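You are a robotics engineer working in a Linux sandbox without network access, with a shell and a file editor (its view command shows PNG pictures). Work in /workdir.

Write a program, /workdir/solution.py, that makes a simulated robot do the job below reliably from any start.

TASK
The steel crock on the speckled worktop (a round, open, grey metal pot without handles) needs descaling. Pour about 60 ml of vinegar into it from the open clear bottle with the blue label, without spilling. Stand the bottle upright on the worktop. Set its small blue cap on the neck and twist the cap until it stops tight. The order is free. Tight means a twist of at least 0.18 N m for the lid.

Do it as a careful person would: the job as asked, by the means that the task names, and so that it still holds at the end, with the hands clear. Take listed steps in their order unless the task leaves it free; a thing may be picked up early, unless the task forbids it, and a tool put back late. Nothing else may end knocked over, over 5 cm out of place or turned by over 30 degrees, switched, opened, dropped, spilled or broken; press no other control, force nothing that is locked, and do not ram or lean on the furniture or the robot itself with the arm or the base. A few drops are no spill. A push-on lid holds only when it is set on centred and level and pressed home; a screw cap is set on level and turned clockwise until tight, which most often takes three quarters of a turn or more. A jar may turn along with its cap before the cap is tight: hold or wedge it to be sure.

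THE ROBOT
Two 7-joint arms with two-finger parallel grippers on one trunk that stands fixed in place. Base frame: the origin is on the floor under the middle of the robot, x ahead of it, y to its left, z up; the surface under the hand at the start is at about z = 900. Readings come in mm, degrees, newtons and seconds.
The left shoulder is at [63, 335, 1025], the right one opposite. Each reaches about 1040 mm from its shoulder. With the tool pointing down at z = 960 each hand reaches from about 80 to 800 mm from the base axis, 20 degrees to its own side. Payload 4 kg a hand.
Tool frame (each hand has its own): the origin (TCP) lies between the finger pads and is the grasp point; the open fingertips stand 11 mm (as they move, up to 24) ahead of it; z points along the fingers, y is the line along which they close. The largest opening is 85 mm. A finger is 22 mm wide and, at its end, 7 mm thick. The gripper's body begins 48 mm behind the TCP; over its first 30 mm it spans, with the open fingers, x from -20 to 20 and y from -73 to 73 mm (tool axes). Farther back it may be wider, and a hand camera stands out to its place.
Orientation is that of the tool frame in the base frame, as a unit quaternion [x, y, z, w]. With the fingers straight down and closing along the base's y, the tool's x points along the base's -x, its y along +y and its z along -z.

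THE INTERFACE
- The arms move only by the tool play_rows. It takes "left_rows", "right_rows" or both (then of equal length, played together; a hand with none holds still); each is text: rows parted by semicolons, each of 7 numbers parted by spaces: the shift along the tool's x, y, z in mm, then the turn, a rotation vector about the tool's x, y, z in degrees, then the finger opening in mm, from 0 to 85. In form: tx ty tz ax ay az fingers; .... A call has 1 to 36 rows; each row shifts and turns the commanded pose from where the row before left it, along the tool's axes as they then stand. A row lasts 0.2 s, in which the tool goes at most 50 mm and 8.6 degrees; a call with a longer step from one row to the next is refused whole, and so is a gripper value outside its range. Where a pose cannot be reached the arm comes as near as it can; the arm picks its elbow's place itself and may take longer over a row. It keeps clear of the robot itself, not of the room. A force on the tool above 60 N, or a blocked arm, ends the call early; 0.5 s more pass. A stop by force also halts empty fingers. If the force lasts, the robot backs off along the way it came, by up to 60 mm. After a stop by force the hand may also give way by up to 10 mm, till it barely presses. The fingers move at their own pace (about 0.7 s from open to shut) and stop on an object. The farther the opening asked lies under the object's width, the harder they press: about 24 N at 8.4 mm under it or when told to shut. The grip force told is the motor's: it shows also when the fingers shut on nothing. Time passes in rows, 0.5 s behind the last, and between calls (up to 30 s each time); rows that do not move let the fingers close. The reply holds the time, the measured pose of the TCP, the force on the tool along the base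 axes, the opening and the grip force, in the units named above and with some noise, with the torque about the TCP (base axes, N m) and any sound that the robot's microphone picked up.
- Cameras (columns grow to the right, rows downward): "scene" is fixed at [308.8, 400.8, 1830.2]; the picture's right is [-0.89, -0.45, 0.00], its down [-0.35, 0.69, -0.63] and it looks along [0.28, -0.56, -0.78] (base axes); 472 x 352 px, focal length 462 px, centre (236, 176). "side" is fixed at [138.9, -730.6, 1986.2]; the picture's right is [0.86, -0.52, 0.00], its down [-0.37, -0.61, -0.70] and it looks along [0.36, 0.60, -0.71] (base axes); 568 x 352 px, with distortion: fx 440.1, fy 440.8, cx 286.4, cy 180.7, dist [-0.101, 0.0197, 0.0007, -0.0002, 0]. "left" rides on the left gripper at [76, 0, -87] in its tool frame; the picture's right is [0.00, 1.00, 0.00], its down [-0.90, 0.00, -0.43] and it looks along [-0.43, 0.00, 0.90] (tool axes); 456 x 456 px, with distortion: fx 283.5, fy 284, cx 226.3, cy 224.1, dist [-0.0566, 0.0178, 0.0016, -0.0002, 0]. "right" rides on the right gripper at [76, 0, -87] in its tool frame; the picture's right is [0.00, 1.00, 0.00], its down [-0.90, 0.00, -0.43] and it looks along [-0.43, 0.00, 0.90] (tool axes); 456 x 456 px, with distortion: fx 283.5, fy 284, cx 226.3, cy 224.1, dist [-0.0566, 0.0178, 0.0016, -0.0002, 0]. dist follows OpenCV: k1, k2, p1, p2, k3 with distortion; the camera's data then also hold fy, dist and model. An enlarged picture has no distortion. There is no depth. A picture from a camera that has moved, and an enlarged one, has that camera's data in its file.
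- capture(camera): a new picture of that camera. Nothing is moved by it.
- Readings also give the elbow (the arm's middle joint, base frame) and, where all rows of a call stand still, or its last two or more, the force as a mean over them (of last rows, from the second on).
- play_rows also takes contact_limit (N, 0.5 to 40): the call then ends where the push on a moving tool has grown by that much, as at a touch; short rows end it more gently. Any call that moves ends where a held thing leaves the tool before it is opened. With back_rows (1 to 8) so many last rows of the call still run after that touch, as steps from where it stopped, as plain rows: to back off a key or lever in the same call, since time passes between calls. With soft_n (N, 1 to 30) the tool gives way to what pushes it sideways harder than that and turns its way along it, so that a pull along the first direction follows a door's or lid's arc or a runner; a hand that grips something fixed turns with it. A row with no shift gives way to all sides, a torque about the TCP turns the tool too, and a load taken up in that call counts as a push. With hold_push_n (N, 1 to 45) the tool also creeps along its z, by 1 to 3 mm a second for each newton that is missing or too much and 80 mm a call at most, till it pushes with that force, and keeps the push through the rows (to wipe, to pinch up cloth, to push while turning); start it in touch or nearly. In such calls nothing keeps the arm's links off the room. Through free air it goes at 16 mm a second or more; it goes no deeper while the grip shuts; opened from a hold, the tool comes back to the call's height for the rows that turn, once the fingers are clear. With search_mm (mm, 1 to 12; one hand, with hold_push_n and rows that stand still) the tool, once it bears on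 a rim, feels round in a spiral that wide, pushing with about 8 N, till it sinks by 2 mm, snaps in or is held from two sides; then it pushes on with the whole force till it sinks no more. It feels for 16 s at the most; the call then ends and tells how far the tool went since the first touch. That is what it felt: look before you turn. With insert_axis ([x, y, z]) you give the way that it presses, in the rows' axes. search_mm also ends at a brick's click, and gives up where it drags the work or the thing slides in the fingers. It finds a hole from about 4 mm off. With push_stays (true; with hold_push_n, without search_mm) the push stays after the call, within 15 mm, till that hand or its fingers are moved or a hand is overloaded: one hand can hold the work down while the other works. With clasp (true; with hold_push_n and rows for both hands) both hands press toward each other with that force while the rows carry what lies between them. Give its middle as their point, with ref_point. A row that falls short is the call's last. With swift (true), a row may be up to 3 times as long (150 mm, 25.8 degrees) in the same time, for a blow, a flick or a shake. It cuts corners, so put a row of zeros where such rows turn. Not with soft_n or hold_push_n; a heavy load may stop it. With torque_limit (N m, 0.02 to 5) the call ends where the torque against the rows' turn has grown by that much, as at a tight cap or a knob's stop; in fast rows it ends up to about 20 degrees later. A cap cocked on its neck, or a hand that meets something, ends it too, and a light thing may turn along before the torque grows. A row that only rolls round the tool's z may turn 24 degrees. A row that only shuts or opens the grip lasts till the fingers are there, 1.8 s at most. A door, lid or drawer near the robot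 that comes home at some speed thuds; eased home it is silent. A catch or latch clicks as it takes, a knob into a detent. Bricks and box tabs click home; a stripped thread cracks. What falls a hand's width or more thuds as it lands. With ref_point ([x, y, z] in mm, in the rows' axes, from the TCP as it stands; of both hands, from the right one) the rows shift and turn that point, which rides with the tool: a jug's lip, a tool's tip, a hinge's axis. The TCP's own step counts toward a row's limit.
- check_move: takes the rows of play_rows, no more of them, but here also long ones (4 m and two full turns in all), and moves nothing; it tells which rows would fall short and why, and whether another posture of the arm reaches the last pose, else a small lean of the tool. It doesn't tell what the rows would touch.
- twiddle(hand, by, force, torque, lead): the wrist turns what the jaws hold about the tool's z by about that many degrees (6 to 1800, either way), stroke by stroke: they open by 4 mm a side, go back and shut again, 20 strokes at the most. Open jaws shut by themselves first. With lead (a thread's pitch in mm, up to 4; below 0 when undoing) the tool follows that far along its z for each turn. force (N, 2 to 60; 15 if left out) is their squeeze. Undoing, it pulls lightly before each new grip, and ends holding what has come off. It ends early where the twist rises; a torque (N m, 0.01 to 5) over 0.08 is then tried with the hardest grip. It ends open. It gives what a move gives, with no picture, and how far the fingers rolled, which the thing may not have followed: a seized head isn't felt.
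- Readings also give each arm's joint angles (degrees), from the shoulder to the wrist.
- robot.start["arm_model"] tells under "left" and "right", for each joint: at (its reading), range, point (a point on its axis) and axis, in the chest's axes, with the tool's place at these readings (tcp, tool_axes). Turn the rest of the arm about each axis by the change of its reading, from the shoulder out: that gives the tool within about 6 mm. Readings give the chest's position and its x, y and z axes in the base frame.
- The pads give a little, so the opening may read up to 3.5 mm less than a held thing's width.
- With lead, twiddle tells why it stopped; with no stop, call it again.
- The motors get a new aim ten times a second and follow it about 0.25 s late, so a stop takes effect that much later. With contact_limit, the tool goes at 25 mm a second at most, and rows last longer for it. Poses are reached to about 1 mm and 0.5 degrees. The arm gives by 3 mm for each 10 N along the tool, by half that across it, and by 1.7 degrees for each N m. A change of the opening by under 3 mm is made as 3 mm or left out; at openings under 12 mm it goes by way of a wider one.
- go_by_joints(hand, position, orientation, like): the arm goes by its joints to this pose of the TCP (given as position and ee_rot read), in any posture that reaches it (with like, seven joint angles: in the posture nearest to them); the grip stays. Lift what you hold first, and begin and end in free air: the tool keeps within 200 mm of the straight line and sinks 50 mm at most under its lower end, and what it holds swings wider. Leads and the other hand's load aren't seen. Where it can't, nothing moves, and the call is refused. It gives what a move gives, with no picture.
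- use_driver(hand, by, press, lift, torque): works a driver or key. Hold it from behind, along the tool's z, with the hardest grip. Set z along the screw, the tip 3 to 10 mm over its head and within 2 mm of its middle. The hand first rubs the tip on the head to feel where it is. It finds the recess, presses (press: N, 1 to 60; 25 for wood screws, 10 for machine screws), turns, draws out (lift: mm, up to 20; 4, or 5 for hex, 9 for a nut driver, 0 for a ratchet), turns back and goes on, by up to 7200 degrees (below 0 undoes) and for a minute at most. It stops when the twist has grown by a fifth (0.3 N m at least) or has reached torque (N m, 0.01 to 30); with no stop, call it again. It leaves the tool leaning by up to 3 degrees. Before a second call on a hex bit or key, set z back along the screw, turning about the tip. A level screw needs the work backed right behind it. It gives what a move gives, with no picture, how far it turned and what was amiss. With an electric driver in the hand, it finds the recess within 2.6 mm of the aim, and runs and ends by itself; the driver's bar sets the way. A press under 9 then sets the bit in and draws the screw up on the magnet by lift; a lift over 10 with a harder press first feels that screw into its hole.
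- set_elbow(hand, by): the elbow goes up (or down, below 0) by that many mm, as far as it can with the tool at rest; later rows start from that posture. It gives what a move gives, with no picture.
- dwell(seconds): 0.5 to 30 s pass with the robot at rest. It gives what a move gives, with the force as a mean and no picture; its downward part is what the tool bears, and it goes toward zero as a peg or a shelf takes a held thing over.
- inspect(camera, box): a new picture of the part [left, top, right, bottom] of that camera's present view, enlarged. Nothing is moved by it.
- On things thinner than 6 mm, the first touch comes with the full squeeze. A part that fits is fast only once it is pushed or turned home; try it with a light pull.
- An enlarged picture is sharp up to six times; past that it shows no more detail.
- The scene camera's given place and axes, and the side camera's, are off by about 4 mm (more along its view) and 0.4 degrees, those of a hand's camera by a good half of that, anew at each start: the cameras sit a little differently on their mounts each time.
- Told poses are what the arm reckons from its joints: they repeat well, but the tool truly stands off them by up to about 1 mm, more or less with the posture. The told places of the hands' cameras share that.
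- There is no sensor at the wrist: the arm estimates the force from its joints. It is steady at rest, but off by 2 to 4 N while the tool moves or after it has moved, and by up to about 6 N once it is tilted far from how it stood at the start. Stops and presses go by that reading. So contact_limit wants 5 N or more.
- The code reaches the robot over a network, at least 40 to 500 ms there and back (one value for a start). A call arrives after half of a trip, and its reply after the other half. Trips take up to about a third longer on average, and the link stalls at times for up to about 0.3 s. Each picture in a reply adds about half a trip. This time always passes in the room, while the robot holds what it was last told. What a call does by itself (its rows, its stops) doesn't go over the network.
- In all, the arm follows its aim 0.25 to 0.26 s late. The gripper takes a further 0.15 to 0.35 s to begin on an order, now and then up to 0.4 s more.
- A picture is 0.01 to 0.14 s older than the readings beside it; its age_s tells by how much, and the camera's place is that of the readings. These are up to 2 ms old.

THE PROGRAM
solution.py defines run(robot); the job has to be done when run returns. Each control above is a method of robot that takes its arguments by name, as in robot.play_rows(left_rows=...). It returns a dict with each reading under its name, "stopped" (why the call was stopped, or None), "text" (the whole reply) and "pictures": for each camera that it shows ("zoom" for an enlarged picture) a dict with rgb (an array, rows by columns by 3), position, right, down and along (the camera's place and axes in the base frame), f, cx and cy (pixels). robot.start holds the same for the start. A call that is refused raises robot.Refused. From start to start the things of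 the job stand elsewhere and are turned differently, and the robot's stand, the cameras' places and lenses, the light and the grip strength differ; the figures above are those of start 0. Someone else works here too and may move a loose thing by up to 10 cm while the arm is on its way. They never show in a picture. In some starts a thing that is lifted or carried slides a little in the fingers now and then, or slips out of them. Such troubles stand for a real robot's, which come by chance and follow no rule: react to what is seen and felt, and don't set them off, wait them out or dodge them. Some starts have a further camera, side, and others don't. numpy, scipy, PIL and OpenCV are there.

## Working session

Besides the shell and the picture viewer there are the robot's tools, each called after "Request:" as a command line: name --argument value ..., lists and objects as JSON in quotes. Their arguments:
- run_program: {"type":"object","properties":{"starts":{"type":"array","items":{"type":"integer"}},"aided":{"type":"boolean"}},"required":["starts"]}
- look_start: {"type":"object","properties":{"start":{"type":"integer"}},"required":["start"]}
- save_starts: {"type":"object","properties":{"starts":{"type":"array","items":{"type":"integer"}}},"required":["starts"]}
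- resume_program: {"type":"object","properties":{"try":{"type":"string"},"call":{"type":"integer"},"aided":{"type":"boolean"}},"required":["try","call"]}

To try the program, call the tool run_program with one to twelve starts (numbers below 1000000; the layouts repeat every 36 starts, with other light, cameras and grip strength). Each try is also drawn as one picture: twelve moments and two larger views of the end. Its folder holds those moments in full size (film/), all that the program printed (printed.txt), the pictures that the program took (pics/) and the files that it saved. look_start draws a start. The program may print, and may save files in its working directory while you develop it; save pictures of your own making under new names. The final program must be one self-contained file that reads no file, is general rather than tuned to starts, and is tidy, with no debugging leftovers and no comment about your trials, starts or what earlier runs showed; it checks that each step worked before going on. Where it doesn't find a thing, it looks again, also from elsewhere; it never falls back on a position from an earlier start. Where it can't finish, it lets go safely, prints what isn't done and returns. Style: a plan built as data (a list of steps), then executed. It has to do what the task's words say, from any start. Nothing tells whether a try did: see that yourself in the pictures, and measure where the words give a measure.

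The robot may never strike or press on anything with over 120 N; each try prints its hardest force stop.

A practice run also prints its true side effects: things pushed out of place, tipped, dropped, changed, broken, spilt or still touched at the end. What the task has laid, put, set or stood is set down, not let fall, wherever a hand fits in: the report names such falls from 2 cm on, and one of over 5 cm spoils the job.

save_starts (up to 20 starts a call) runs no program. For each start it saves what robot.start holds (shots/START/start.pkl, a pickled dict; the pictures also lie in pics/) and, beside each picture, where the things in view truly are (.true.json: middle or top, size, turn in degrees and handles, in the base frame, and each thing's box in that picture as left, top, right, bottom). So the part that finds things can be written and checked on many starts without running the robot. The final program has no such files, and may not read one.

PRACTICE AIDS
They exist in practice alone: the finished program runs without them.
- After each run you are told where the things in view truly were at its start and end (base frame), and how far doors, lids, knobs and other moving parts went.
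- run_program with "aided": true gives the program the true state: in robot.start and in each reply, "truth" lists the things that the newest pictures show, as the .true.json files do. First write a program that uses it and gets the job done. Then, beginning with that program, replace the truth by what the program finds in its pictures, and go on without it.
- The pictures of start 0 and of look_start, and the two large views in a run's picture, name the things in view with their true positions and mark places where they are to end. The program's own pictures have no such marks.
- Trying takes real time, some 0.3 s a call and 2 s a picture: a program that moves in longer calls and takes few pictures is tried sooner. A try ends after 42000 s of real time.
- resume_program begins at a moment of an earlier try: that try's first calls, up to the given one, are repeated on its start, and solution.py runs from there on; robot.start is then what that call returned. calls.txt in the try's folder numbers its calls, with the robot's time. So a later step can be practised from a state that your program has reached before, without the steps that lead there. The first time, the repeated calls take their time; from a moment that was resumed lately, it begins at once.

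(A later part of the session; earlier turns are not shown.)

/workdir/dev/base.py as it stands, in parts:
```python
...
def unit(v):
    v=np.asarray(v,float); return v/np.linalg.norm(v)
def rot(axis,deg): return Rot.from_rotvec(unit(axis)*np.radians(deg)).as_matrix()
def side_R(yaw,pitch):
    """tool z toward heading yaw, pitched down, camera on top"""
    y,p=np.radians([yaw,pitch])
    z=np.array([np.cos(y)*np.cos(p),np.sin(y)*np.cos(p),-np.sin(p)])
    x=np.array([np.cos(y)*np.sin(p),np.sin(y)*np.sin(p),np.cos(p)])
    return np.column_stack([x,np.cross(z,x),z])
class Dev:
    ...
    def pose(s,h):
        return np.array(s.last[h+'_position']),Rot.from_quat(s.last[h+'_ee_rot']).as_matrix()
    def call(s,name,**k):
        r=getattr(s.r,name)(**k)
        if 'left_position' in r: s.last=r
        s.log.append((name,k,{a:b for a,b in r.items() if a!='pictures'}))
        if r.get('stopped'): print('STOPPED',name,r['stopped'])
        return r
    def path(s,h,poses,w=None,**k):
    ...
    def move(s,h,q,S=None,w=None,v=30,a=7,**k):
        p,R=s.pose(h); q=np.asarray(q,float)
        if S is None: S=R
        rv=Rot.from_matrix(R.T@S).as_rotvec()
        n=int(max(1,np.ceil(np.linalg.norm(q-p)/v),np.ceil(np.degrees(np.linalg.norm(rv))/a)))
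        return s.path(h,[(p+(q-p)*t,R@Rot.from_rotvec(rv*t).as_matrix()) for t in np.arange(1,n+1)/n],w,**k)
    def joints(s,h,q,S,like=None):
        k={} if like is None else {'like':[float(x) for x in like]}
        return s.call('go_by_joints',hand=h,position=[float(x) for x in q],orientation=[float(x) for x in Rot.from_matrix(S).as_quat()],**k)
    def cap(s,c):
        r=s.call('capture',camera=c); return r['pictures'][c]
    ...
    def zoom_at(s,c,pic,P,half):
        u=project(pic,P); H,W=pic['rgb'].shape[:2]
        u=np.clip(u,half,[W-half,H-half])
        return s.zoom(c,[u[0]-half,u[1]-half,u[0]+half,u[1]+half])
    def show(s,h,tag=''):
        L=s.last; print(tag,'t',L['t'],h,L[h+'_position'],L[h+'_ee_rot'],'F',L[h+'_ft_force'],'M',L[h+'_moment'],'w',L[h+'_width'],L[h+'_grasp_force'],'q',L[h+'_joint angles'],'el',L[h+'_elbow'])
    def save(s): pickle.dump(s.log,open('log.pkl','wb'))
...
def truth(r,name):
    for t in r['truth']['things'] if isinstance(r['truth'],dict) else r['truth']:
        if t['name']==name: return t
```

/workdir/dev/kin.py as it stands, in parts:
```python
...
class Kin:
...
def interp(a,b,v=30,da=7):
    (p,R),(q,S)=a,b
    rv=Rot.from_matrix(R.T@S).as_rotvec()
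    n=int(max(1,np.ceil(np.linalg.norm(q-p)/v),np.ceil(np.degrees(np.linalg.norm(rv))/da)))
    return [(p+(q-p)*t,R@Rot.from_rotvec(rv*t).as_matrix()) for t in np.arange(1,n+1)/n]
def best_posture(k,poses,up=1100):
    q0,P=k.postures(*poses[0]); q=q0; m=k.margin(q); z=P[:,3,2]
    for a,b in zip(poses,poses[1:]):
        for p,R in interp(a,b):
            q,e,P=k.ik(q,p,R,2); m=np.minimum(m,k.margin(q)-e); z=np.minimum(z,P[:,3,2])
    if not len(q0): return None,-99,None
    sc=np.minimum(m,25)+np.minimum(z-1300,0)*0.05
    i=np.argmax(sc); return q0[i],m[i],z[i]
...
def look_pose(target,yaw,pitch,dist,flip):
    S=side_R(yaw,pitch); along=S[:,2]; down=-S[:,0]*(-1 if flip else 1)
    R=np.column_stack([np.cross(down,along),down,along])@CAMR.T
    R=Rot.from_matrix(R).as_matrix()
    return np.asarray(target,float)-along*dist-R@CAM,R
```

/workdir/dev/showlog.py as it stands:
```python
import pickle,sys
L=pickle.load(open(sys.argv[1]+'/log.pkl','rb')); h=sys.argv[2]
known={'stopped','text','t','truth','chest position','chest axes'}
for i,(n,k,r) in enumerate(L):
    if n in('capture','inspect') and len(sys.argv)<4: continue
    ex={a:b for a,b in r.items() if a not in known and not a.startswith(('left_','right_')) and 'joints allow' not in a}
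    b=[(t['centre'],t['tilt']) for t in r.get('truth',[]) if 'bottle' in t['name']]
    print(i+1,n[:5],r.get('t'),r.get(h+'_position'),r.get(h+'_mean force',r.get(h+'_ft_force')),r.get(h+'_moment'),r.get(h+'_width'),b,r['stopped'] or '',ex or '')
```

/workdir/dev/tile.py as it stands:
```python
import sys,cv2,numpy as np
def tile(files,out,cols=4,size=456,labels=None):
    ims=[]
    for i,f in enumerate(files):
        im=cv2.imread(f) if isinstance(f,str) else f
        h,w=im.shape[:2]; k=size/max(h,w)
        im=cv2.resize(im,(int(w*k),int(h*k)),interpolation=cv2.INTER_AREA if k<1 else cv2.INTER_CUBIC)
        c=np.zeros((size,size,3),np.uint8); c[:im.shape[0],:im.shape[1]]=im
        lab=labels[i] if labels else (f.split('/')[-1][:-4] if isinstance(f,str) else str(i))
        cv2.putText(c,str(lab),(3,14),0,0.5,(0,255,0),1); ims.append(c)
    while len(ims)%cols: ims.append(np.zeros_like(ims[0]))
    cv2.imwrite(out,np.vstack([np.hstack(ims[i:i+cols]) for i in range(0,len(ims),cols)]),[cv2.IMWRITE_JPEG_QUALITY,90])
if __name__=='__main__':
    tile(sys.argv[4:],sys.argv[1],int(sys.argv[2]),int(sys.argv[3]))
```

View /workdir/v/a.jpg

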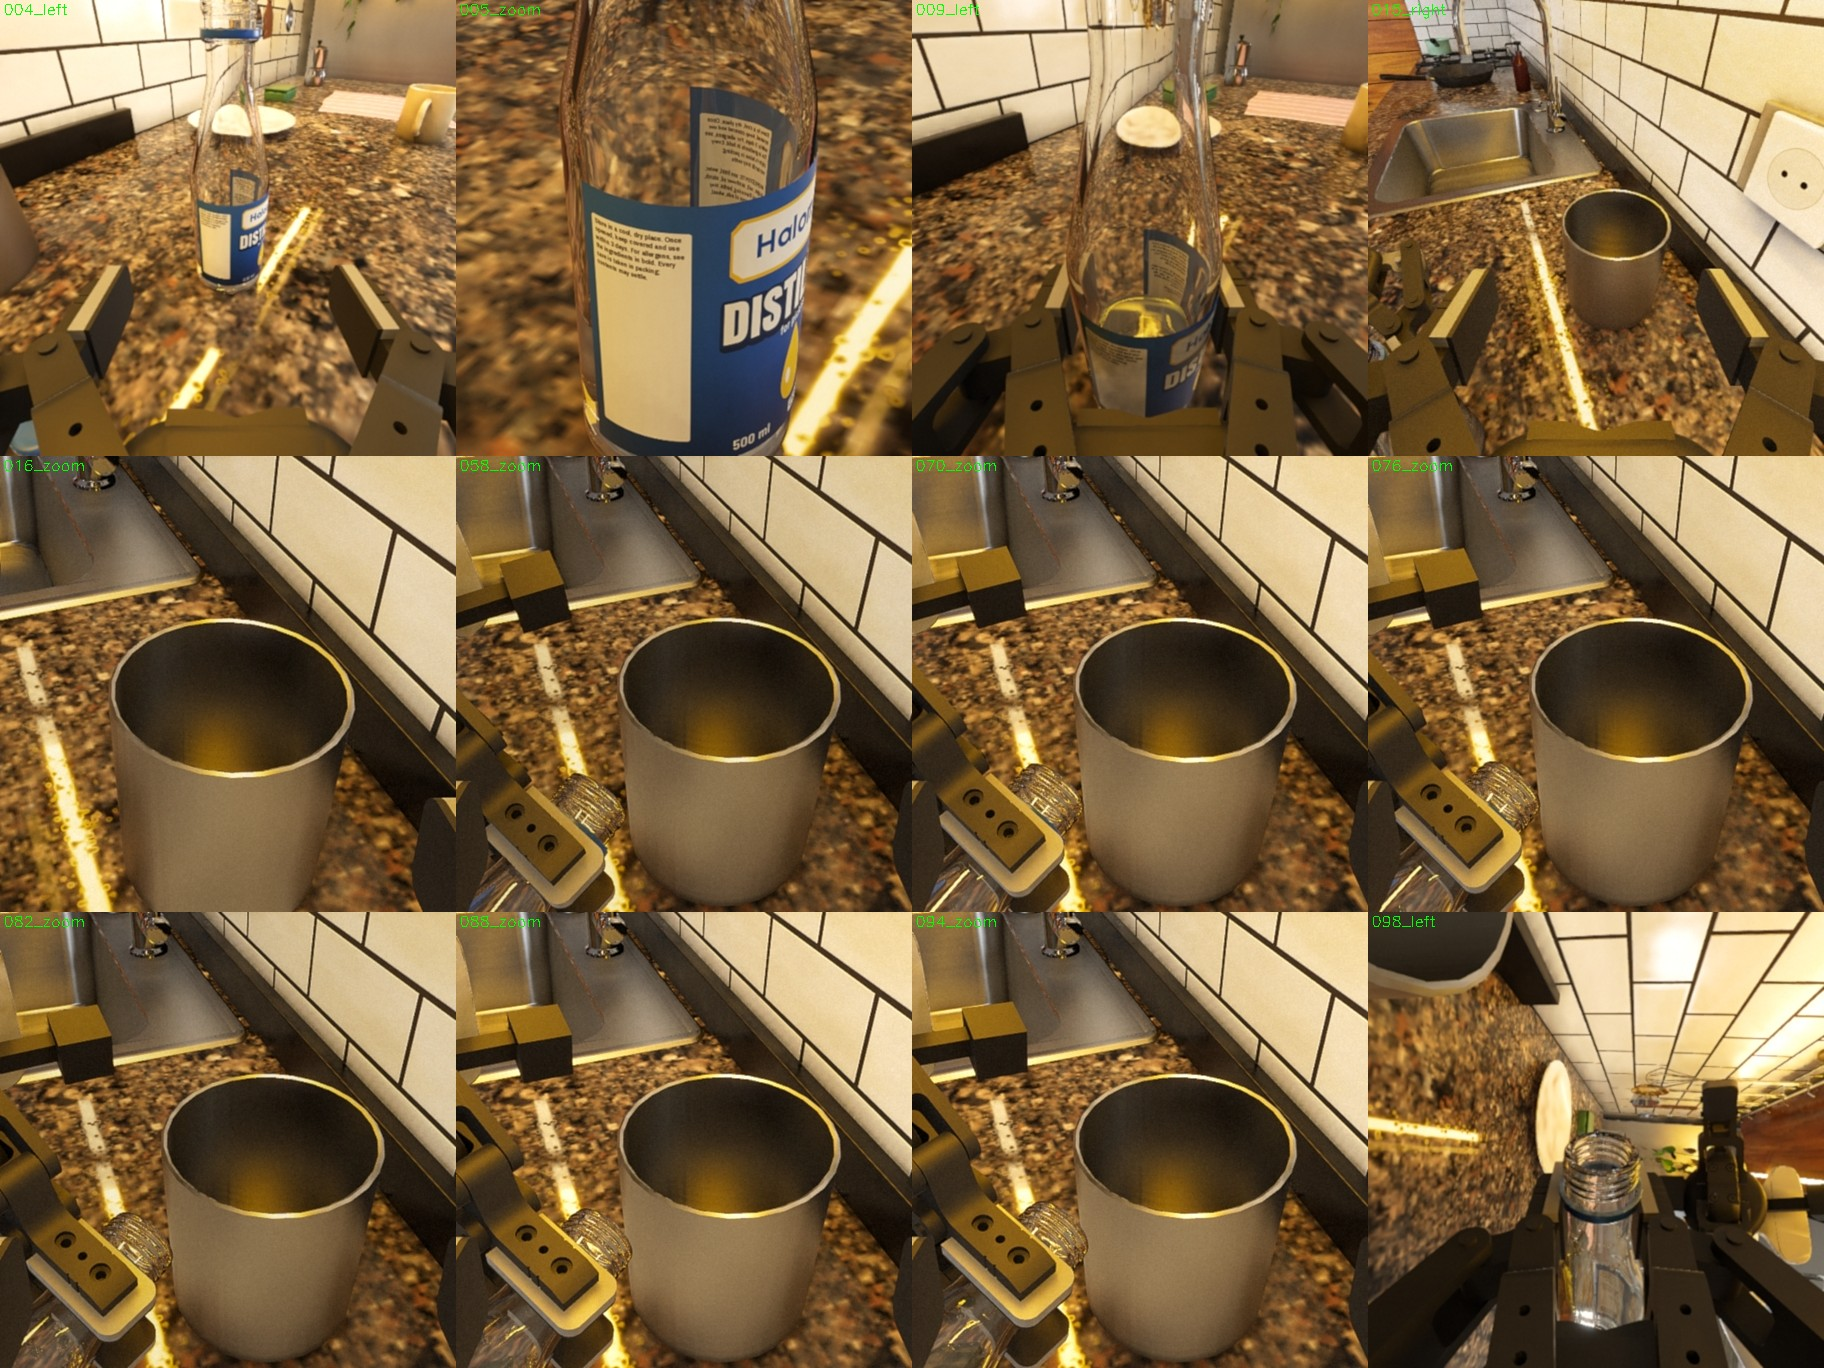

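```bash
cd /workdir; cat > dev/e2.py <<'E'
def run(robot):
    d=Dev(robot); kl=Kin(robot.start,'left'); kr=Kin(robot.start,'right')
    B=np.array(truth(robot.start,'condiment bottle')['centre'])*[1,1,0]+[0,0,900]
    C=np.array(truth(robot.start,'steel crock')['centre'])*[1,1,0]+[0,0,1025]
    S=side_R(-60,10); g=B+[0,0,65]; bt=np.array([np.cos(np.radians(10)),0,-np.sin(np.radians(10))])
    def pour(phi):
        T=S@rot([0,0,1],-phi); b=T@bt; th=np.degrees(np.arccos(b[2]))
        u=unit(b*[1,1,0]+S[:,1]*-1e-6); n=unit(np.cross(np.cross([0,0,1],u),b))
        lip=C-u*15+[0,0,np.interp(th,[0,50,70,90],[210,75,38,28])]
        return lip-b*121-n*12,T
    pre=g-S[:,2]*100
    q,m,_=best_posture(kl,[(pre+[0,0,150],S),(pre,S),(g,S),(g+[0,0,100],S),pour(50),pour(95)]); print(q,m)
    O=look_pose(C+[-30,-20,0],62,62,240,False)
    qr,m,_=best_posture(kr,[O]); print(qr,m,O)
    d.joints('left',pre+[0,0,150],S,q); d.show('left')
    d.move('left',pre)
    for i in range(3):
        d.move('left',g,v=15,w=85)
        d.move('left',g,w=0)
        r=d.move('left',g+[0,0,160],v=10)
        if not r['stopped'] and r['left_width']>50: break
        d.move('left',d.pose('left')[0],w=85)
    d.joints('right',*O,qr); d.show('right')
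    po=d.cap('right'); d.zoom_at('right',po,C,100)
    d.move('left',*pour(40),v=15,a=4)
    for phi in [70,80,86,88,90,92,94,96,98,100]:
        r=d.move('left',*pour(phi),v=10,a=3)
        d.zoom_at('right',po,C+[-30,-20,0],110)
        for i in range(5):
            r=d.call('dwell',seconds=0.5 if i<3 else 3)
        d.cap('left')
    d.zoom_at('right',po,C+[-30,-20,0],110)
    d.save()
E
cat dev/base.py dev/kin.py dev/e2.py > solution.py
```

```text
(no output)
```

Request:
run_program --starts '[25]' --aided true

```text
start 25: the program ran to its end; ended at 157 s after 90 calls; force stops 0; side effects: vinegar tipped; spilled 26 ml or g; something was spilt; picture: runs/007_start25/film.png
truly, at the start (base frame, mm): condiment bottle middle [608.0, -126.0, 993.0], turned -87.0 degrees; steel crock middle [807.0, -13.0, 962.0], turned -152.0 degrees; right kitchen unit worktop top [630.0, -518.0, 900.0], turned -90.0 degrees; lid middle [630.0, 20.0, 909.0], turned -90.0 degrees
truly, at the end (base frame, mm): condiment bottle middle [784.0, -46.0, 925.0], turned -91.0 degrees; steel crock middle [842.0, 23.0, 962.0], turned -163.0 degrees; right kitchen unit worktop top [630.0, -518.0, 900.0], turned -90.0 degrees; lid middle [630.0, 20.0, 909.0], turned -90.0 degrees; tumbler middle [730.0, -103.0, 1558.0], turned 172.0 degrees; tumbler middle [730.0, -191.0, 1558.0], turned 11.0 degrees; tumbler middle [730.0, -15.0, 1558.0], turned 112.0 degrees; plate middle [790.0, -500.0, 911.0], turned -90.0 degrees; tumbler middle [840.0, -15.0, 1558.0], turned -80.0 degrees
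truly, parts that move: dishwasher program dial turns from 0 (shut) to 240 (open) degrees: 0 at the start, 0 to 0 on the way, 0 at the end
[ 14.47055457  20.97722129  -3.18134987 116.48478704  58.38442155
 -51.06499369 -35.03984788] 21.973132867200317
[ 27.24358584  45.25616637  61.29336366  65.26733789 -91.95753113
  87.54946361  89.27043769] 29.450536393659718 (array([ 735.63599407, -110.79438066, 1124.02902836]), array([[ 2.79798560e-01,  8.82947593e-01,  3.76983175e-01],
       [ 5.26224557e-01, -4.69471563e-01,  7.09002234e-01],
       [ 8.02994696e-01,  2.22044605e-16, -5.95986173e-01]]))
 t 9.8 left [558.8, -40.7, 1132.0] [0.662, -0.385, 0.558, 0.321] F [-1.2, 1.8, 1.5] M [0.14, 0.16, -0.03] w 85.2 0.1 q [11.8, 21.3, -6.6, 116.4, 58.1, -50.1, -33.7] el [210.0, 303.9, 1417.0]
 t 25.6 right [735.8, -110.9, 1124.4] [0.767, 0.46, 0.382, -0.233] F [-0.5, 0.2, 4.1] M [-0.55, 0.19, -0.07] w 85.2 0.0 q [25.4, 43.8, 56.3, 64.6, -88.5, 85.2, 88.7] el [330.0, -211.0, 1325.0]
STOPPED play_rows stopped in row 11 (left hand): the held thing left the tool; the commanded pose is now the measured one
```

```bash
cd /workdir; python3 dev/showlog.py runs/007_start25 left | head -24 | cut -c1-260; ls runs/007_start25/pics/*.png | xargs -n1 basename | tr '\n' ' '
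```

```text
1 go_by 9.8 [558.8, -40.7, 1132.0] [-1.2, 1.8, 1.5] [0.14, 0.16, -0.03] 85.2 [([608.0, -126.0, 993.0], 0)]  
2 play_ 11.5 [558.4, -40.3, 982.3] [-1.0, 3.9, 1.4] [0.11, 0.26, -0.2] 85.2 [([608.0, -126.0, 993.0], 0)]  
3 play_ 13.6 [607.9, -126.3, 965.0] [-0.9, 3.1, -1.0] [-0.09, 0.18, -0.25] 85.2 [([608.0, -126.0, 993.0], 0)]  
4 play_ 15.9 [607.8, -126.1, 965.6] [-0.6, 3.1, -1.3] [-0.2, 0.14, -0.26] 51.9 [([608.0, -126.0, 993.0], 0)]  
5 play_ 19.8 [608.6, -126.2, 1124.6] [-2.4, 2.6, -4.8] [-0.11, 0.18, 0.07] 51.9 [([608.0, -125.0, 1130.0], 0)]  
6 go_by 25.6 [608.5, -126.0, 1123.4] [-2.9, 3.0, -3.9] [0.19, 0.21, 0.03] 50.4 [([613.0, -133.0, 1120.0], 59)]  
9 play_ 29.6 [723.0, -68.5, 1043.7] [-1.2, 3.9, 0.6] [0.02, 0.13, -0.12] 0.0 [([784.0, -47.0, 926.0], 90)] stopped in row 11 (left hand): the held thing left the tool; the commanded pose is now the measured one {'stopped in row 11 (left hand)': 'the held thing
10 play_ 32.5 [701.2, -92.2, 1033.7] [-2.9, 2.6, 1.0] [0.15, 0.2, 0.06] 0.0 [([784.0, -46.0, 925.0], 91)]  
12 dwell 34.0 [701.2, -92.0, 1033.2] [-2.69, 3.03, 0.75] [0.15, 0.11, 0.05] 0.0 [([784.0, -46.0, 925.0], 91)]  
13 dwell 35.2 [701.2, -92.0, 1033.2] [-2.69, 3.04, 0.75] [0.15, 0.11, 0.05] 0.0 [([784.0, -46.0, 925.0], 91)]  
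14 dwell 36.4 [701.3, -91.9, 1033.2] [-2.68, 3.03, 0.75] [0.15, 0.12, 0.05] 0.0 [([784.0, -46.0, 925.0], 91)]  
15 dwell 40.1 [701.3, -92.0, 1033.2] [-2.68, 3.02, 0.75] [0.16, 0.11, 0.05] 0.0 [([784.0, -46.0, 925.0], 91)]  
16 dwell 43.8 [701.3, -91.9, 1033.2] [-2.68, 3.02, 0.73] [0.14, 0.11, 0.05] 0.0 [([784.0, -46.0, 925.0], 91)]  
18 play_ 45.7 [700.1, -98.0, 1046.7] [-2.8, 3.2, 1.5] [0.19, 0.16, 0.1] 0.0 [([784.0, -46.0, 925.0], 91)]  
20 dwell 47.2 [700.2, -98.0, 1046.1] [-1.91, 3.4, 1.14] [0.12, 0.21, 0.0] 0.0 [([784.0, -46.0, 925.0], 91)]  
21 dwell 48.4 [700.2, -98.1, 1046.1] [-1.9, 3.41, 1.14] [0.12, 0.22, 0.0] 0.0 [([784.0, -46.0, 925.0], 91)]  
22 dwell 49.5 [700.2, -98.1, 1046.1] [-1.89, 3.41, 1.14] [0.13, 0.22, -0.01] 0.0 [([784.0, -46.0, 925.0], 91)]  
23 dwell 53.2 [700.2, -98.0, 1046.1] [-1.89, 3.39, 1.17] [0.12, 0.22, -0.01] 0.0 [([784.0, -46.0, 925.0], 91)]  
24 dwell 56.9 [700.2, -98.0, 1046.1] [-1.89, 3.39, 1.18] [0.13, 0.23, -0.01] 0.0 [([784.0, -46.0, 925.0], 91)]  
26 play_ 58.3 [701.0, -99.2, 1056.2] [-2.4, 1.6, 0.6] [0.11, 0.08, 0.03] 0.0 [([784.0, -46.0, 925.0], 91)]  
28 dwell 59.8 [701.0, -99.3, 1056.2] [-2.03, 1.39, 0.68] [0.15, 0.09, 0.03] 0.0 [([784.0, -46.0, 925.0], 91)]  
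29 dwell 61.0 [701.0, -99.2, 1056.2] [-2.05, 1.38, 0.67] [0.15, 0.09, 0.03] 0.0 [([784.0, -46.0, 925.0], 91)]  
30 dwell 62.1 [701.0, -99.2, 1056.2] [-2.04, 1.38, 0.67] [0.15, 0.09, 0.03] 0.0 [([784.0, -46.0, 925.0], 91)]  
31 dwell 65.8 [701.0, -99.2, 1056.2] [-2.04, 1.35, 0.65] [0.14, 0.08, 0.03] 0.0 [([784.0, -46.0, 925.0], 91)]  
000_left.png 000_right.png 000_scene.png 000_side.png 010_right.png 011_zoom.png 015_zoom.png 022_left.png 025_zoom.png 032_left.png 035_zoom.png 042_left.png 044_zoom.png 052_left.png 054_zoom.png 062_left.png 064_zoom.png 072_left.png 074_zoom.png 082_left.png 084_zoom.png 092_left.png 094_zoom.png 101_left.png 103_zoom.png 111_left.png 112_zoom.png 
```

View /workdir/runs/007_start25/film.png

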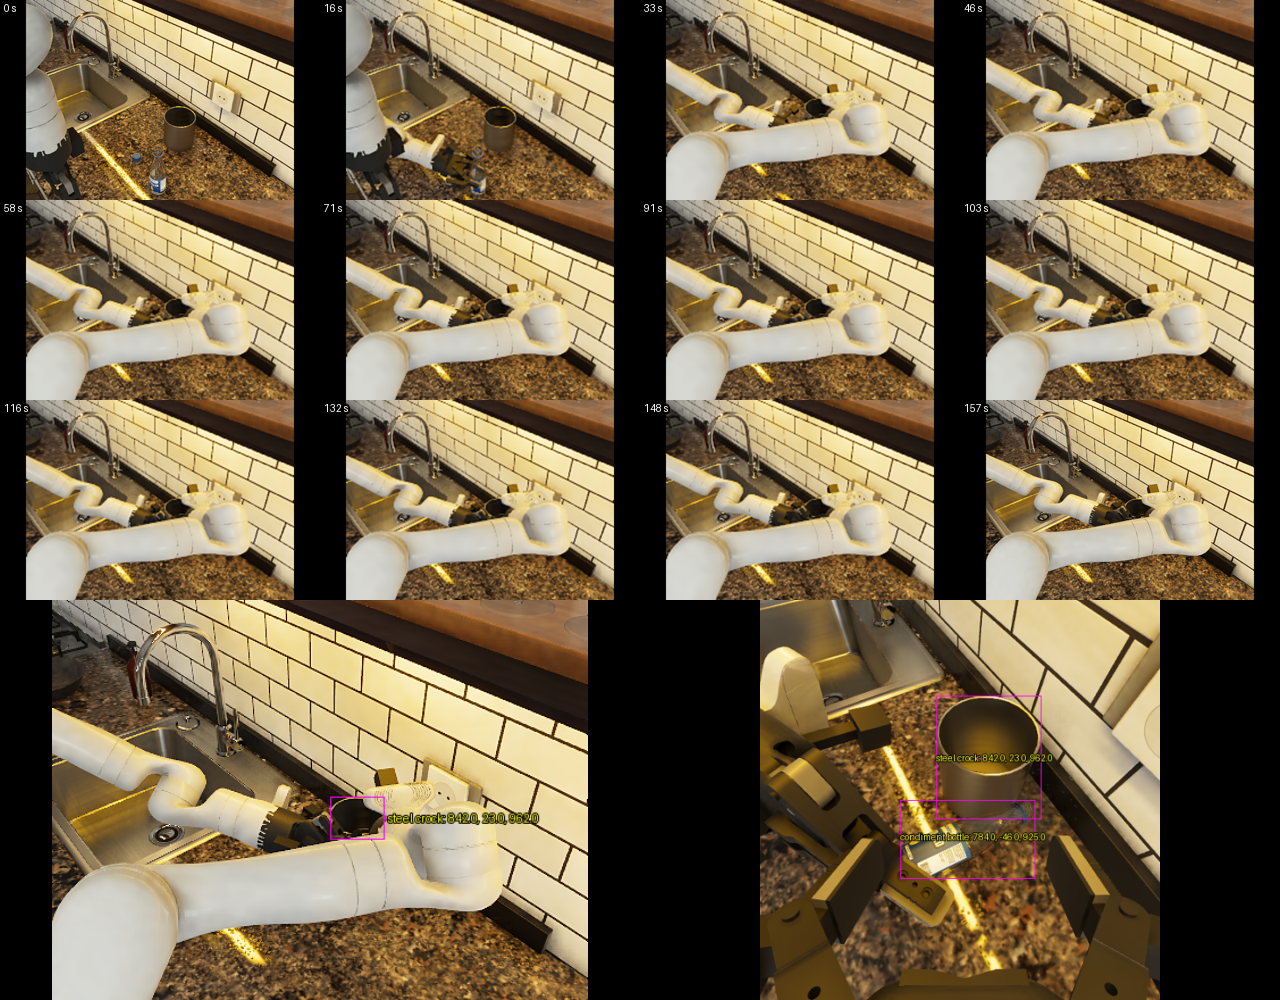

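```bash
cd /workdir
cat > dev/e2.py <<'E'
def run(robot):
    d=Dev(robot); kl=Kin(robot.start,'left'); kr=Kin(robot.start,'right')
    B=np.array(truth(robot.start,'condiment bottle')['centre'])*[1,1,0]+[0,0,900]
    C=np.array(truth(robot.start,'steel crock')['centre'])*[1,1,0]+[0,0,1025]
    S=side_R(-60,10); g=B+[0,0,60]; bt=np.array([np.cos(np.radians(10)),0,-np.sin(np.radians(10))])
    L=[126]
    def pour(phi):
        T=S@rot([0,0,1],-phi); b=T@bt; th=np.degrees(np.arccos(b[2]))
        u=unit(b*[1,1,0]+S[:,1]*-1e-6); n=unit(np.cross(np.cross([0,0,1],u),b))
        lip=C-u*15+[0,0,np.interp(th,[0,50,70,90],[210,75,38,28])]
        return lip-b*L[0]-n*12,T
    pre=g-S[:,2]*100
    q,m,_=best_posture(kl,[(pre+[0,0,150],S),(pre,S),(g,S),(g+[0,0,100],S),pour(50),pour(95)]); print(q,m)
    O=look_pose(C+[-10,-20,0],66,58,270,False)
    qr,m,_=best_posture(kr,[O]); print(qr,m,O)
    d.move('right',[450,-400,1280]); d.joints('right',O[0]+[-60,-200,80],O[1],qr); d.move('right',*O)
    po=d.cap('right'); d.zoom_at('right',po,C+[-30,-20,0],110)
    d.joints('left',pre+[0,0,150],S,q); d.show('left')
    d.move('left',pre)
    for i in range(3):
        d.move('left',g,v=15,w=85)
        d.move('left',g,w=0)
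        r=d.move('left',g+[0,0,50],v=10)
        b=truth(d.call('capture',camera='left'),'condiment bottle'); print(b)
        if not r['stopped'] and r['left_width']>50: break
        d.move('left',d.pose('left')[0],w=85)
    d.move('left',*pour(45),v=15,a=4)
    b=truth(d.call('capture',camera='left'),'condiment bottle'); print(b)
    L[0]=93+(b['centre']-d.pose('left')[0])@(d.pose('left')[1]@bt); print(L)
    for phi in [75,86,89,91,93,95,97,99,101]:
        r=d.move('left',*pour(phi),v=10,a=3)
        if r['stopped']: break
        d.zoom_at('right',po,C+[-30,-20,0],110)
        for i in range(5):
            r=d.call('dwell',seconds=0.5 if i<3 else 3)
        d.cap('left')
    d.zoom_at('right',po,C+[-30,-20,0],110)
    d.save()
E
cat dev/base.py dev/kin.py dev/e2.py > solution.py
```

```text
(no output)
```

Request:
run_program --starts '[25]' --aided true

```text
start 25: the program ran to its end; ended at 155 s after 91 calls; force stops 0; side effects: vinegar tipped; vinegar is still touched; picture: runs/008_start25/film.png
truly, at the start (base frame, mm): condiment bottle middle [608.0, -126.0, 993.0], turned -87.0 degrees; steel crock middle [807.0, -13.0, 962.0], turned -152.0 degrees; right kitchen unit worktop top [630.0, -518.0, 900.0], turned -90.0 degrees; lid middle [630.0, 20.0, 909.0], turned -90.0 degrees
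truly, at the end (base frame, mm): condiment bottle middle [727.0, -83.0, 1079.0], turned -48.0 degrees; steel crock middle [807.0, -13.0, 962.0], turned -152.0 degrees; right kitchen unit worktop top [630.0, -518.0, 900.0], turned -90.0 degrees; lid middle [630.0, 20.0, 909.0], turned -90.0 degrees; tumbler middle [730.0, -103.0, 1558.0], turned 172.0 degrees; tumbler middle [730.0, -191.0, 1558.0], turned 11.0 degrees; tumbler middle [730.0, -15.0, 1558.0], turned 112.0 degrees; tumbler middle [840.0, -15.0, 1558.0], turned -80.0 degrees; highball glass middle [840.0, -103.0, 1578.0], turned 116.0 degrees; highball glass middle [840.0, -191.0, 1578.0], turned 23.0 degrees; plate middle [790.0, -500.0, 911.0], turned -90.0 degrees; whisk middle [892.0, -555.0, 1231.0], turned -90.0 degrees
truly, parts that move: dishwasher program dial turns from 0 (shut) to 240 (open) degrees: 0 at the start, 0 to 0 on the way, 0 at the end
[ 13.70847716  21.59200275  -4.17908214 116.84304523  57.71545518
 -51.2317804  -33.72952535] 21.97366877621326
[ 17.42068917  46.81163007  53.60472672  56.76075799 -93.365294
  91.19160558  89.85175873] 25.808394417478894 (array([ 751.97488253, -134.12806958, 1143.08316702]), array([[ 2.19035940e-01,  9.13545458e-01,  3.42721394e-01],
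       [ 4.91962776e-01, -4.06736643e-01,  7.69764854e-01],
       [ 8.42612535e-01, -3.88578059e-16, -5.38520302e-01]]))
 t 21.7 left [559.2, -41.0, 1127.6] [0.663, -0.384, 0.556, 0.321] F [-1.4, 1.5, -0.4] M [-0.01, 0.02, -0.05] w 85.2 0.1 q [11.7, 21.7, -6.9, 116.5, 57.9, -50.1, -33.2] el [213.0, 303.8, 1416.0]
{'name': 'condiment bottle', 'centre': [609.0, -125.0, 993.0], 'size': [53.0, 53.0, 186.0], 'yaw': -82.0, 'tilt': 1, 'foot_top_z': [900.0, 1087.0]}
{'name': 'condiment bottle', 'centre': [606.0, -126.0, 1042.0], 'size': [53.0, 53.0, 186.0], 'yaw': -82.0, 'tilt': 1, 'foot_top_z': [948.0, 1135.0]}
{'name': 'condiment bottle', 'centre': [733.0, -63.0, 1056.0], 'size': [53.0, 53.0, 186.0], 'yaw': -70.0, 'tilt': 44, 'foot_top_z': [966.0, 1146.0]}
[np.float64(125.47567329985901)]
```

```bash
cd /workdir; python3 dev/showlog.py runs/008_start25 left | sed -n '5,200p' | cut -c1-200 | awk '{$4="";$5="";print}'; cd runs/008_start25/pics; python3 /workdir/dev/tile.py /workdir/v/a.jpg 4 456 $(ls *zoom.png)
```

```text
7 play_ 23.6   976.3] [-3.3, 3.7, 0.9] [0.04, 0.18, 0.15] 85.2 [([608.0, -126.0, 993.0], 0)]
8 play_ 25.8   960.4] [-0.6, 3.1, 1.8] [0.3, 0.21, -0.24] 85.2 [([608.0, -126.0, 993.0], 0)]
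9 play_ 28.0   960.7] [-0.7, 3.3, 2.0] [0.36, 0.2, -0.22] 51.9 [([608.0, -126.0, 993.0], 0)]
10 play_ 29.9   1011.9] [-0.8, 4.2, 2.9] [0.25, 0.16, -0.1] 46.5 [([609.0, -124.0, 993.0], 1)]
12 play_ 31.7   1009.4] [-1.26, 2.94, 1.56] [0.15, 0.2, -0.05] 85.2 [([610.0, -123.0, 993.0], 0)]
13 play_ 33.1   960.3] [-1.9, 2.0, 1.0] [0.27, 0.21, 0.12] 85.2 [([610.0, -123.0, 993.0], 0)]
14 play_ 34.6   960.9] [0.0, 3.4, 2.6] [0.02, -0.01, -0.07] 51.6 [([609.0, -124.0, 993.0], 1)]
15 play_ 36.3   1009.7] [-2.4, 3.5, -3.2] [0.1, 0.17, -0.17] 51.6 [([606.0, -126.0, 1042.0], 1)]
17 play_ 39.7   1032.8] [-3.1, 2.7, -4.8] [-0.17, -0.09, 0.01] 51.6 [([733.0, -63.0, 1056.0], 44)]
19 play_ 42.8   1037.4] [-1.6, 3.2, -4.2] [0.0, 0.21, -0.05] 51.6 [([720.0, -77.0, 1047.0], 74)]
21 dwell 44.3   1037.5] [-1.55, 3.11, -4.19] [0.0, 0.2, -0.05] 51.6 [([721.0, -78.0, 1047.0], 73)]
22 dwell 45.5   1037.5] [-1.55, 3.11, -4.18] [0.0, 0.19, -0.04] 51.6 [([721.0, -78.0, 1047.0], 73)]
23 dwell 46.7   1037.5] [-1.56, 3.12, -4.2] [0.0, 0.2, -0.04] 51.6 [([721.0, -78.0, 1047.0], 73)]
24 dwell 50.4   1037.5] [-1.55, 3.13, -4.2] [0.0, 0.21, -0.05] 51.6 [([721.0, -78.0, 1047.0], 73)]
25 dwell 54.1   1037.5] [-1.53, 3.11, -4.17] [0.0, 0.21, -0.05] 51.6 [([721.0, -78.0, 1047.0], 73)]
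27 play_ 55.9   1055.9] [-1.9, 3.6, -3.4] [0.11, 0.23, -0.15] 51.6 [([722.0, -81.0, 1060.0], 84)]
29 dwell 57.3   1055.7] [-1.67, 3.27, -3.71] [0.11, 0.23, -0.15] 51.6 [([722.0, -81.0, 1059.0], 84)]
30 dwell 58.5   1055.7] [-1.68, 3.26, -3.7] [0.1, 0.24, -0.16] 51.6 [([722.0, -81.0, 1059.0], 84)]
31 dwell 59.7   1055.7] [-1.68, 3.26, -3.7] [0.1, 0.24, -0.16] 51.6 [([722.0, -81.0, 1059.0], 84)]
32 dwell 63.4   1055.7] [-1.68, 3.25, -3.71] [0.1, 0.23, -0.15] 51.6 [([722.0, -81.0, 1059.0], 84)]
33 dwell 67.1   1055.7] [-1.69, 3.21, -3.73] [0.1, 0.23, -0.15] 51.6 [([722.0, -81.0, 1059.0], 84)]
35 play_ 68.5   1060.5] [-1.3, 3.7, -3.5] [0.05, 0.16, -0.31] 51.6 [([722.0, -81.0, 1063.0], 87)]
37 dwell 69.9   1060.2] [-1.41, 3.86, -3.56] [0.07, 0.16, -0.32] 51.6 [([722.0, -81.0, 1062.0], 87)]
38 dwell 71.1   1060.3] [-1.41, 3.85, -3.55] [0.07, 0.16, -0.31] 51.6 [([722.0, -81.0, 1062.0], 87)]
39 dwell 72.3   1060.2] [-1.4, 3.85, -3.54] [0.07, 0.16, -0.32] 51.6 [([722.0, -81.0, 1062.0], 87)]
40 dwell 76.0   1060.2] [-1.41, 3.83, -3.56] [0.05, 0.15, -0.32] 51.6 [([722.0, -81.0, 1062.0], 87)]
41 dwell 79.7   1060.2] [-1.44, 3.81, -3.57] [0.05, 0.15, -0.31] 51.6 [([722.0, -81.0, 1062.0], 87)]
43 play_ 80.8   1064.4] [-2.8, 2.0, -3.6] [0.13, 0.19, 0.06] 50.7 [([724.0, -83.0, 1065.0], 90)]
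45 dwell 82.3   1064.1] [-2.85, 2.0, -3.61] [0.13, 0.19, 0.06] 50.7 [([723.0, -83.0, 1065.0], 90)]
46 dwell 83.5   1064.0] [-2.86, 2.0, -3.59] [0.12, 0.19, 0.06] 50.7 [([723.0, -83.0, 1065.0], 90)]
47 dwell 84.7   1064.0] [-2.85, 2.01, -3.6] [0.12, 0.19, 0.05] 50.7 [([723.0, -83.0, 1065.0], 90)]
48 dwell 88.3   1064.0] [-2.84, 2.0, -3.59] [0.12, 0.18, 0.06] 50.7 [([723.0, -83.0, 1065.0], 90)]
49 dwell 92.0   1064.0] [-2.86, 2.02, -3.58] [0.13, 0.19, 0.06] 50.7 [([723.0, -83.0, 1065.0], 90)]
51 play_ 93.2   1067.3] [-1.6, 2.5, -3.1] [0.09, 0.22, -0.03] 50.7 [([724.0, -82.0, 1067.0], 92)]
53 dwell 94.7   1067.0] [-1.59, 2.47, -3.13] [0.08, 0.22, -0.02] 50.7 [([724.0, -82.0, 1066.0], 92)]
54 dwell 95.9   1067.1] [-1.58, 2.45, -3.08] [0.09, 0.22, -0.03] 50.7 [([724.0, -82.0, 1067.0], 92)]
55 dwell 97.1   1067.1] [-1.56, 2.46, -3.06] [0.08, 0.22, -0.03] 50.7 [([724.0, -82.0, 1067.0], 92)]
56 dwell 100.8   1067.1] [-1.54, 2.45, -3.05] [0.08, 0.22, -0.03] 50.7 [([724.0, -82.0, 1067.0], 92)]
57 dwell 104.5   1067.1] [-1.54, 2.46, -3.06] [0.08, 0.23, -0.03] 50.7 [([724.0, -82.0, 1067.0], 92)]
59 play_ 105.7   1072.3] [-2.5, 2.3, -3.4] [0.02, 0.26, 0.1] 50.7 [([725.0, -82.0, 1071.0], 93)]
61 dwell 107.1   1072.0] [-2.48, 2.3, -3.45] [0.01, 0.26, 0.1] 50.7 [([725.0, -82.0, 1071.0], 93)]
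62 dwell 108.3   1072.0] [-2.48, 2.32, -3.43] [0.01, 0.26, 0.1] 50.7 [([725.0, -82.0, 1071.0], 93)]
63 dwell 109.5   1072.0] [-2.48, 2.3, -3.41] [0.0, 0.26, 0.11] 50.7 [([725.0, -82.0, 1071.0], 93)]
64 dwell 113.2   1072.0] [-2.49, 2.3, -3.4] [0.0, 0.26, 0.1] 50.7 [([725.0, -82.0, 1071.0], 93)]
65 dwell 116.9   1072.0] [-2.5, 2.31, -3.37] [0.01, 0.25, 0.1] 50.7 [([725.0, -82.0, 1071.0], 93)]
67 play_ 118.1   1076.1] [-3.1, 2.5, -3.3] [0.04, 0.11, 0.12] 50.7 [([725.0, -83.0, 1074.0], 95)]
69 dwell 119.5   1076.1] [-2.94, 2.64, -3.82] [-0.01, 0.11, 0.09] 50.7 [([725.0, -83.0, 1074.0], 95)]
70 dwell 120.7   1076.1] [-2.93, 2.65, -3.82] [-0.03, 0.1, 0.09] 50.7 [([725.0, -83.0, 1074.0], 95)]
71 dwell 121.9   1076.1] [-2.92, 2.65, -3.8] [-0.03, 0.11, 0.09] 50.7 [([725.0, -83.0, 1074.0], 95)]
72 dwell 125.6   1076.1] [-2.9, 2.65, -3.77] [-0.03, 0.1, 0.09] 50.7 [([725.0, -83.0, 1074.0], 95)]
73 dwell 129.3   1076.1] [-2.89, 2.65, -3.75] [-0.03, 0.11, 0.09] 50.7 [([725.0, -83.0, 1074.0], 95)]
75 play_ 130.5   1080.6] [-2.4, 2.4, -3.4] [-0.11, 0.27, 0.02] 50.7 [([727.0, -82.0, 1077.0], 98)]
77 dwell 132.0   1080.3] [-2.43, 2.37, -3.42] [-0.11, 0.28, 0.04] 50.7 [([727.0, -82.0, 1076.0], 98)]
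78 dwell 133.2   1080.3] [-2.42, 2.37, -3.4] [-0.12, 0.27, 0.03] 50.7 [([727.0, -82.0, 1076.0], 98)]
79 dwell 134.3   1080.3] [-2.41, 2.37, -3.4] [-0.1, 0.27, 0.03] 50.7 [([727.0, -82.0, 1076.0], 98)]
80 dwell 138.0   1080.3] [-2.39, 2.36, -3.4] [-0.12, 0.27, 0.02] 50.7 [([727.0, -82.0, 1076.0], 98)]
81 dwell 141.7   1080.3] [-2.39, 2.34, -3.4] [-0.12, 0.28, 0.02] 50.7 [([727.0, -82.0, 1076.0], 98)]
83 play_ 142.9   1083.5] [-1.8, 2.4, -2.8] [0.07, 0.26, -0.08] 50.7 [([727.0, -83.0, 1079.0], 99)]
85 dwell 144.4   1084.0] [-1.86, 2.56, -2.67] [0.05, 0.25, -0.06] 50.7 [([727.0, -83.0, 1079.0], 99)]
86 dwell 145.6   1084.0] [-1.87, 2.55, -2.68] [0.05, 0.25, -0.07] 50.7 [([727.0, -83.0, 1079.0], 99)]
87 dwell 146.8   1084.0] [-1.85, 2.54, -2.67] [0.05, 0.25, -0.06] 50.7 [([727.0, -83.0, 1079.0], 99)]
88 dwell 150.5   1084.0] [-1.87, 2.55, -2.65] [0.05, 0.25, -0.06] 50.7 [([727.0, -83.0, 1079.0], 99)]
89 dwell 154.2   1084.0] [-1.88, 2.56, -2.65] [0.05, 0.25, -0.06] 50.7 [([727.0, -83.0, 1079.0], 99)]
```

View /workdir/v/a.jpg

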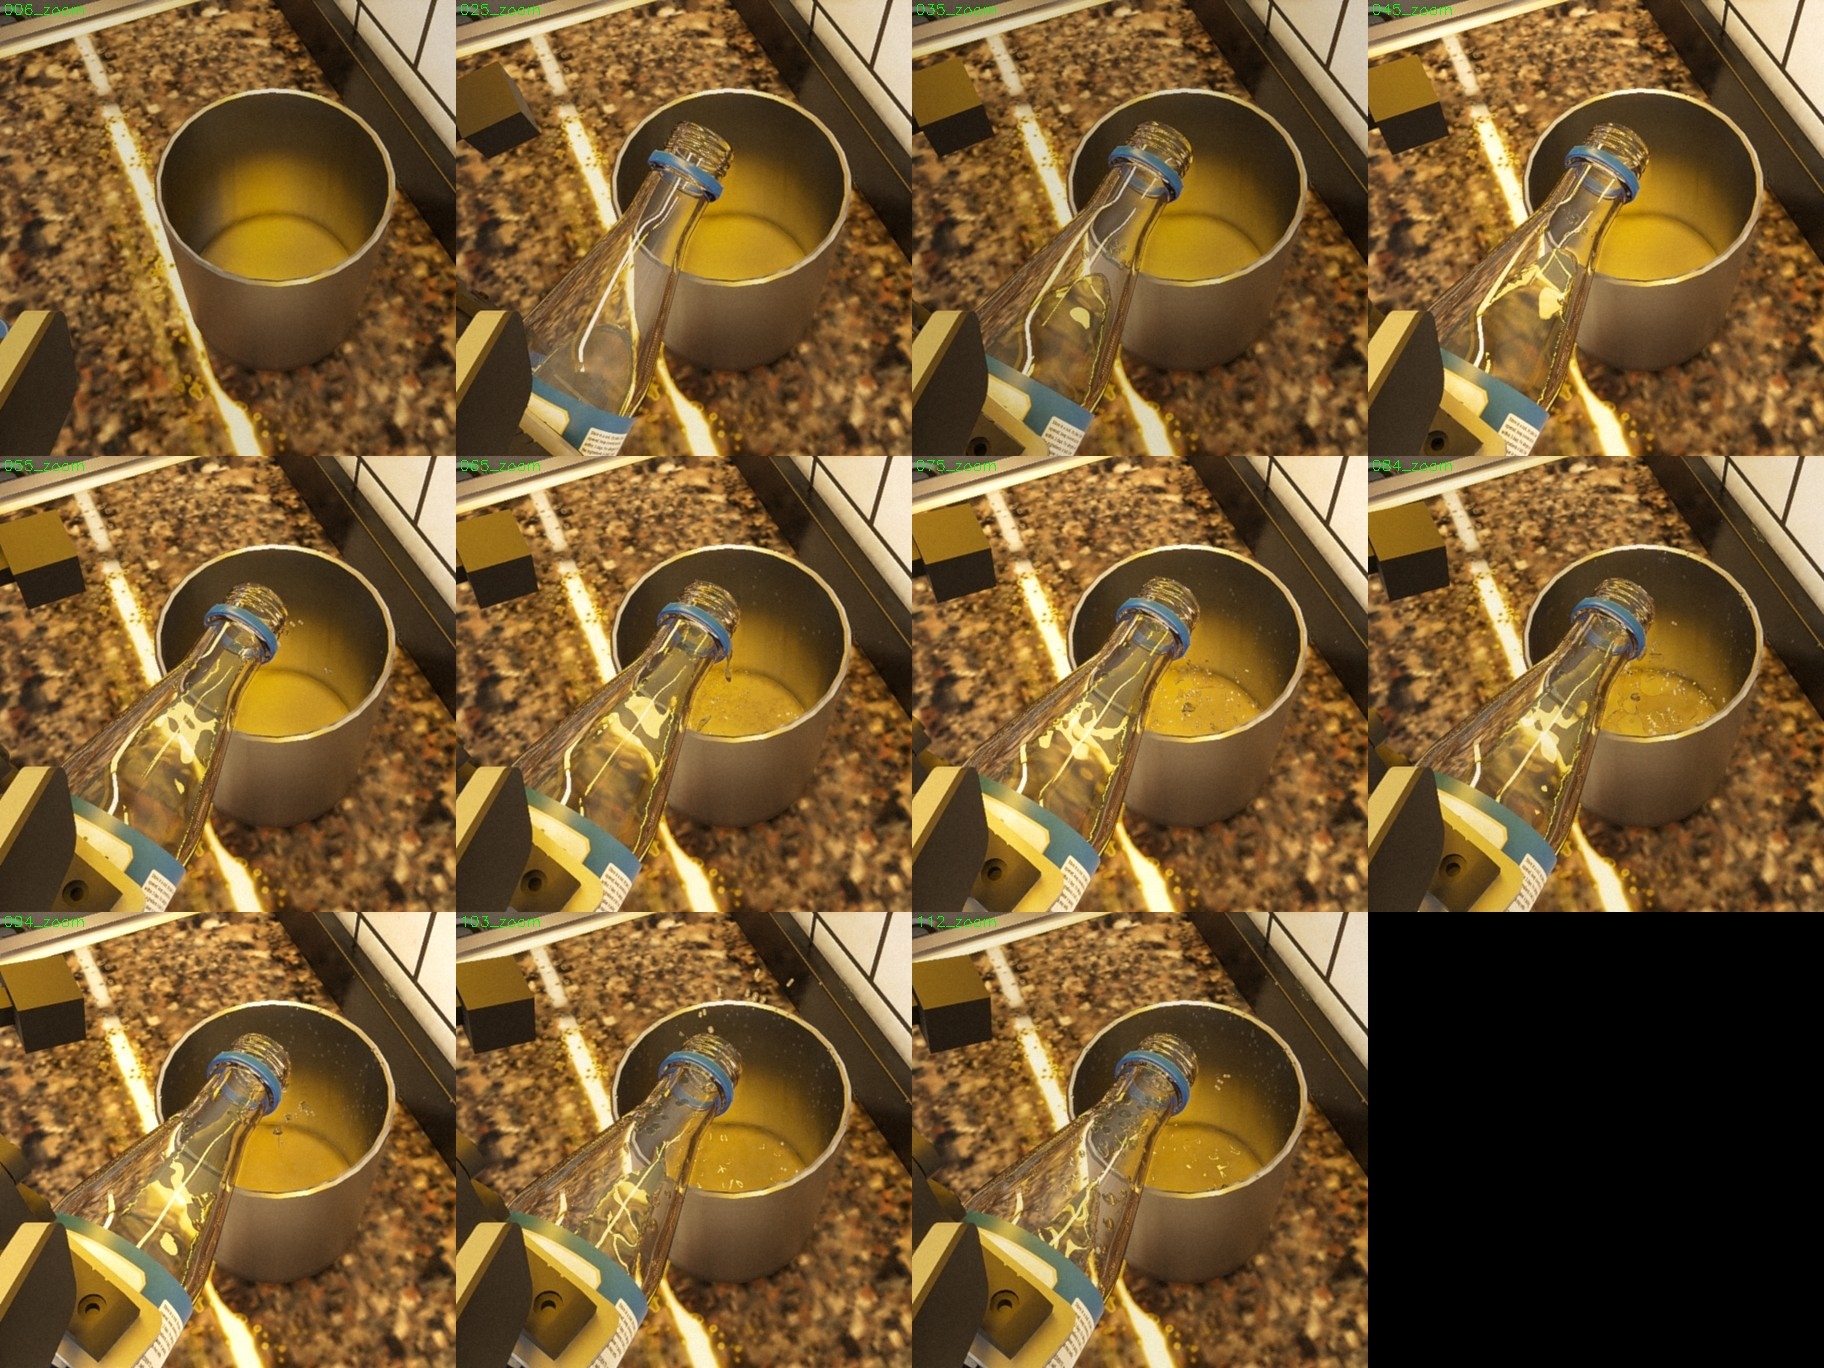

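```bash
cd /workdir/runs/008_start25/pics; python3 - <<'E'
import sys; sys.path.insert(0,'/workdir/dev')
from tile import tile
import cv2,glob
fs=['006','055','065','075','084','094','103','112']
ims=[cv2.imread(f+'_zoom.png')[70:310,150:390] for f in fs]
tile(ims[:6],'/workdir/v/a.jpg',3,560,fs)
fs=sorted(glob.glob('*_left.png'))[1:]
tile(fs[1:9]+fs[-4:][::3],'/workdir/v/b.jpg',5,360)
E
```

```text
(no output)
```

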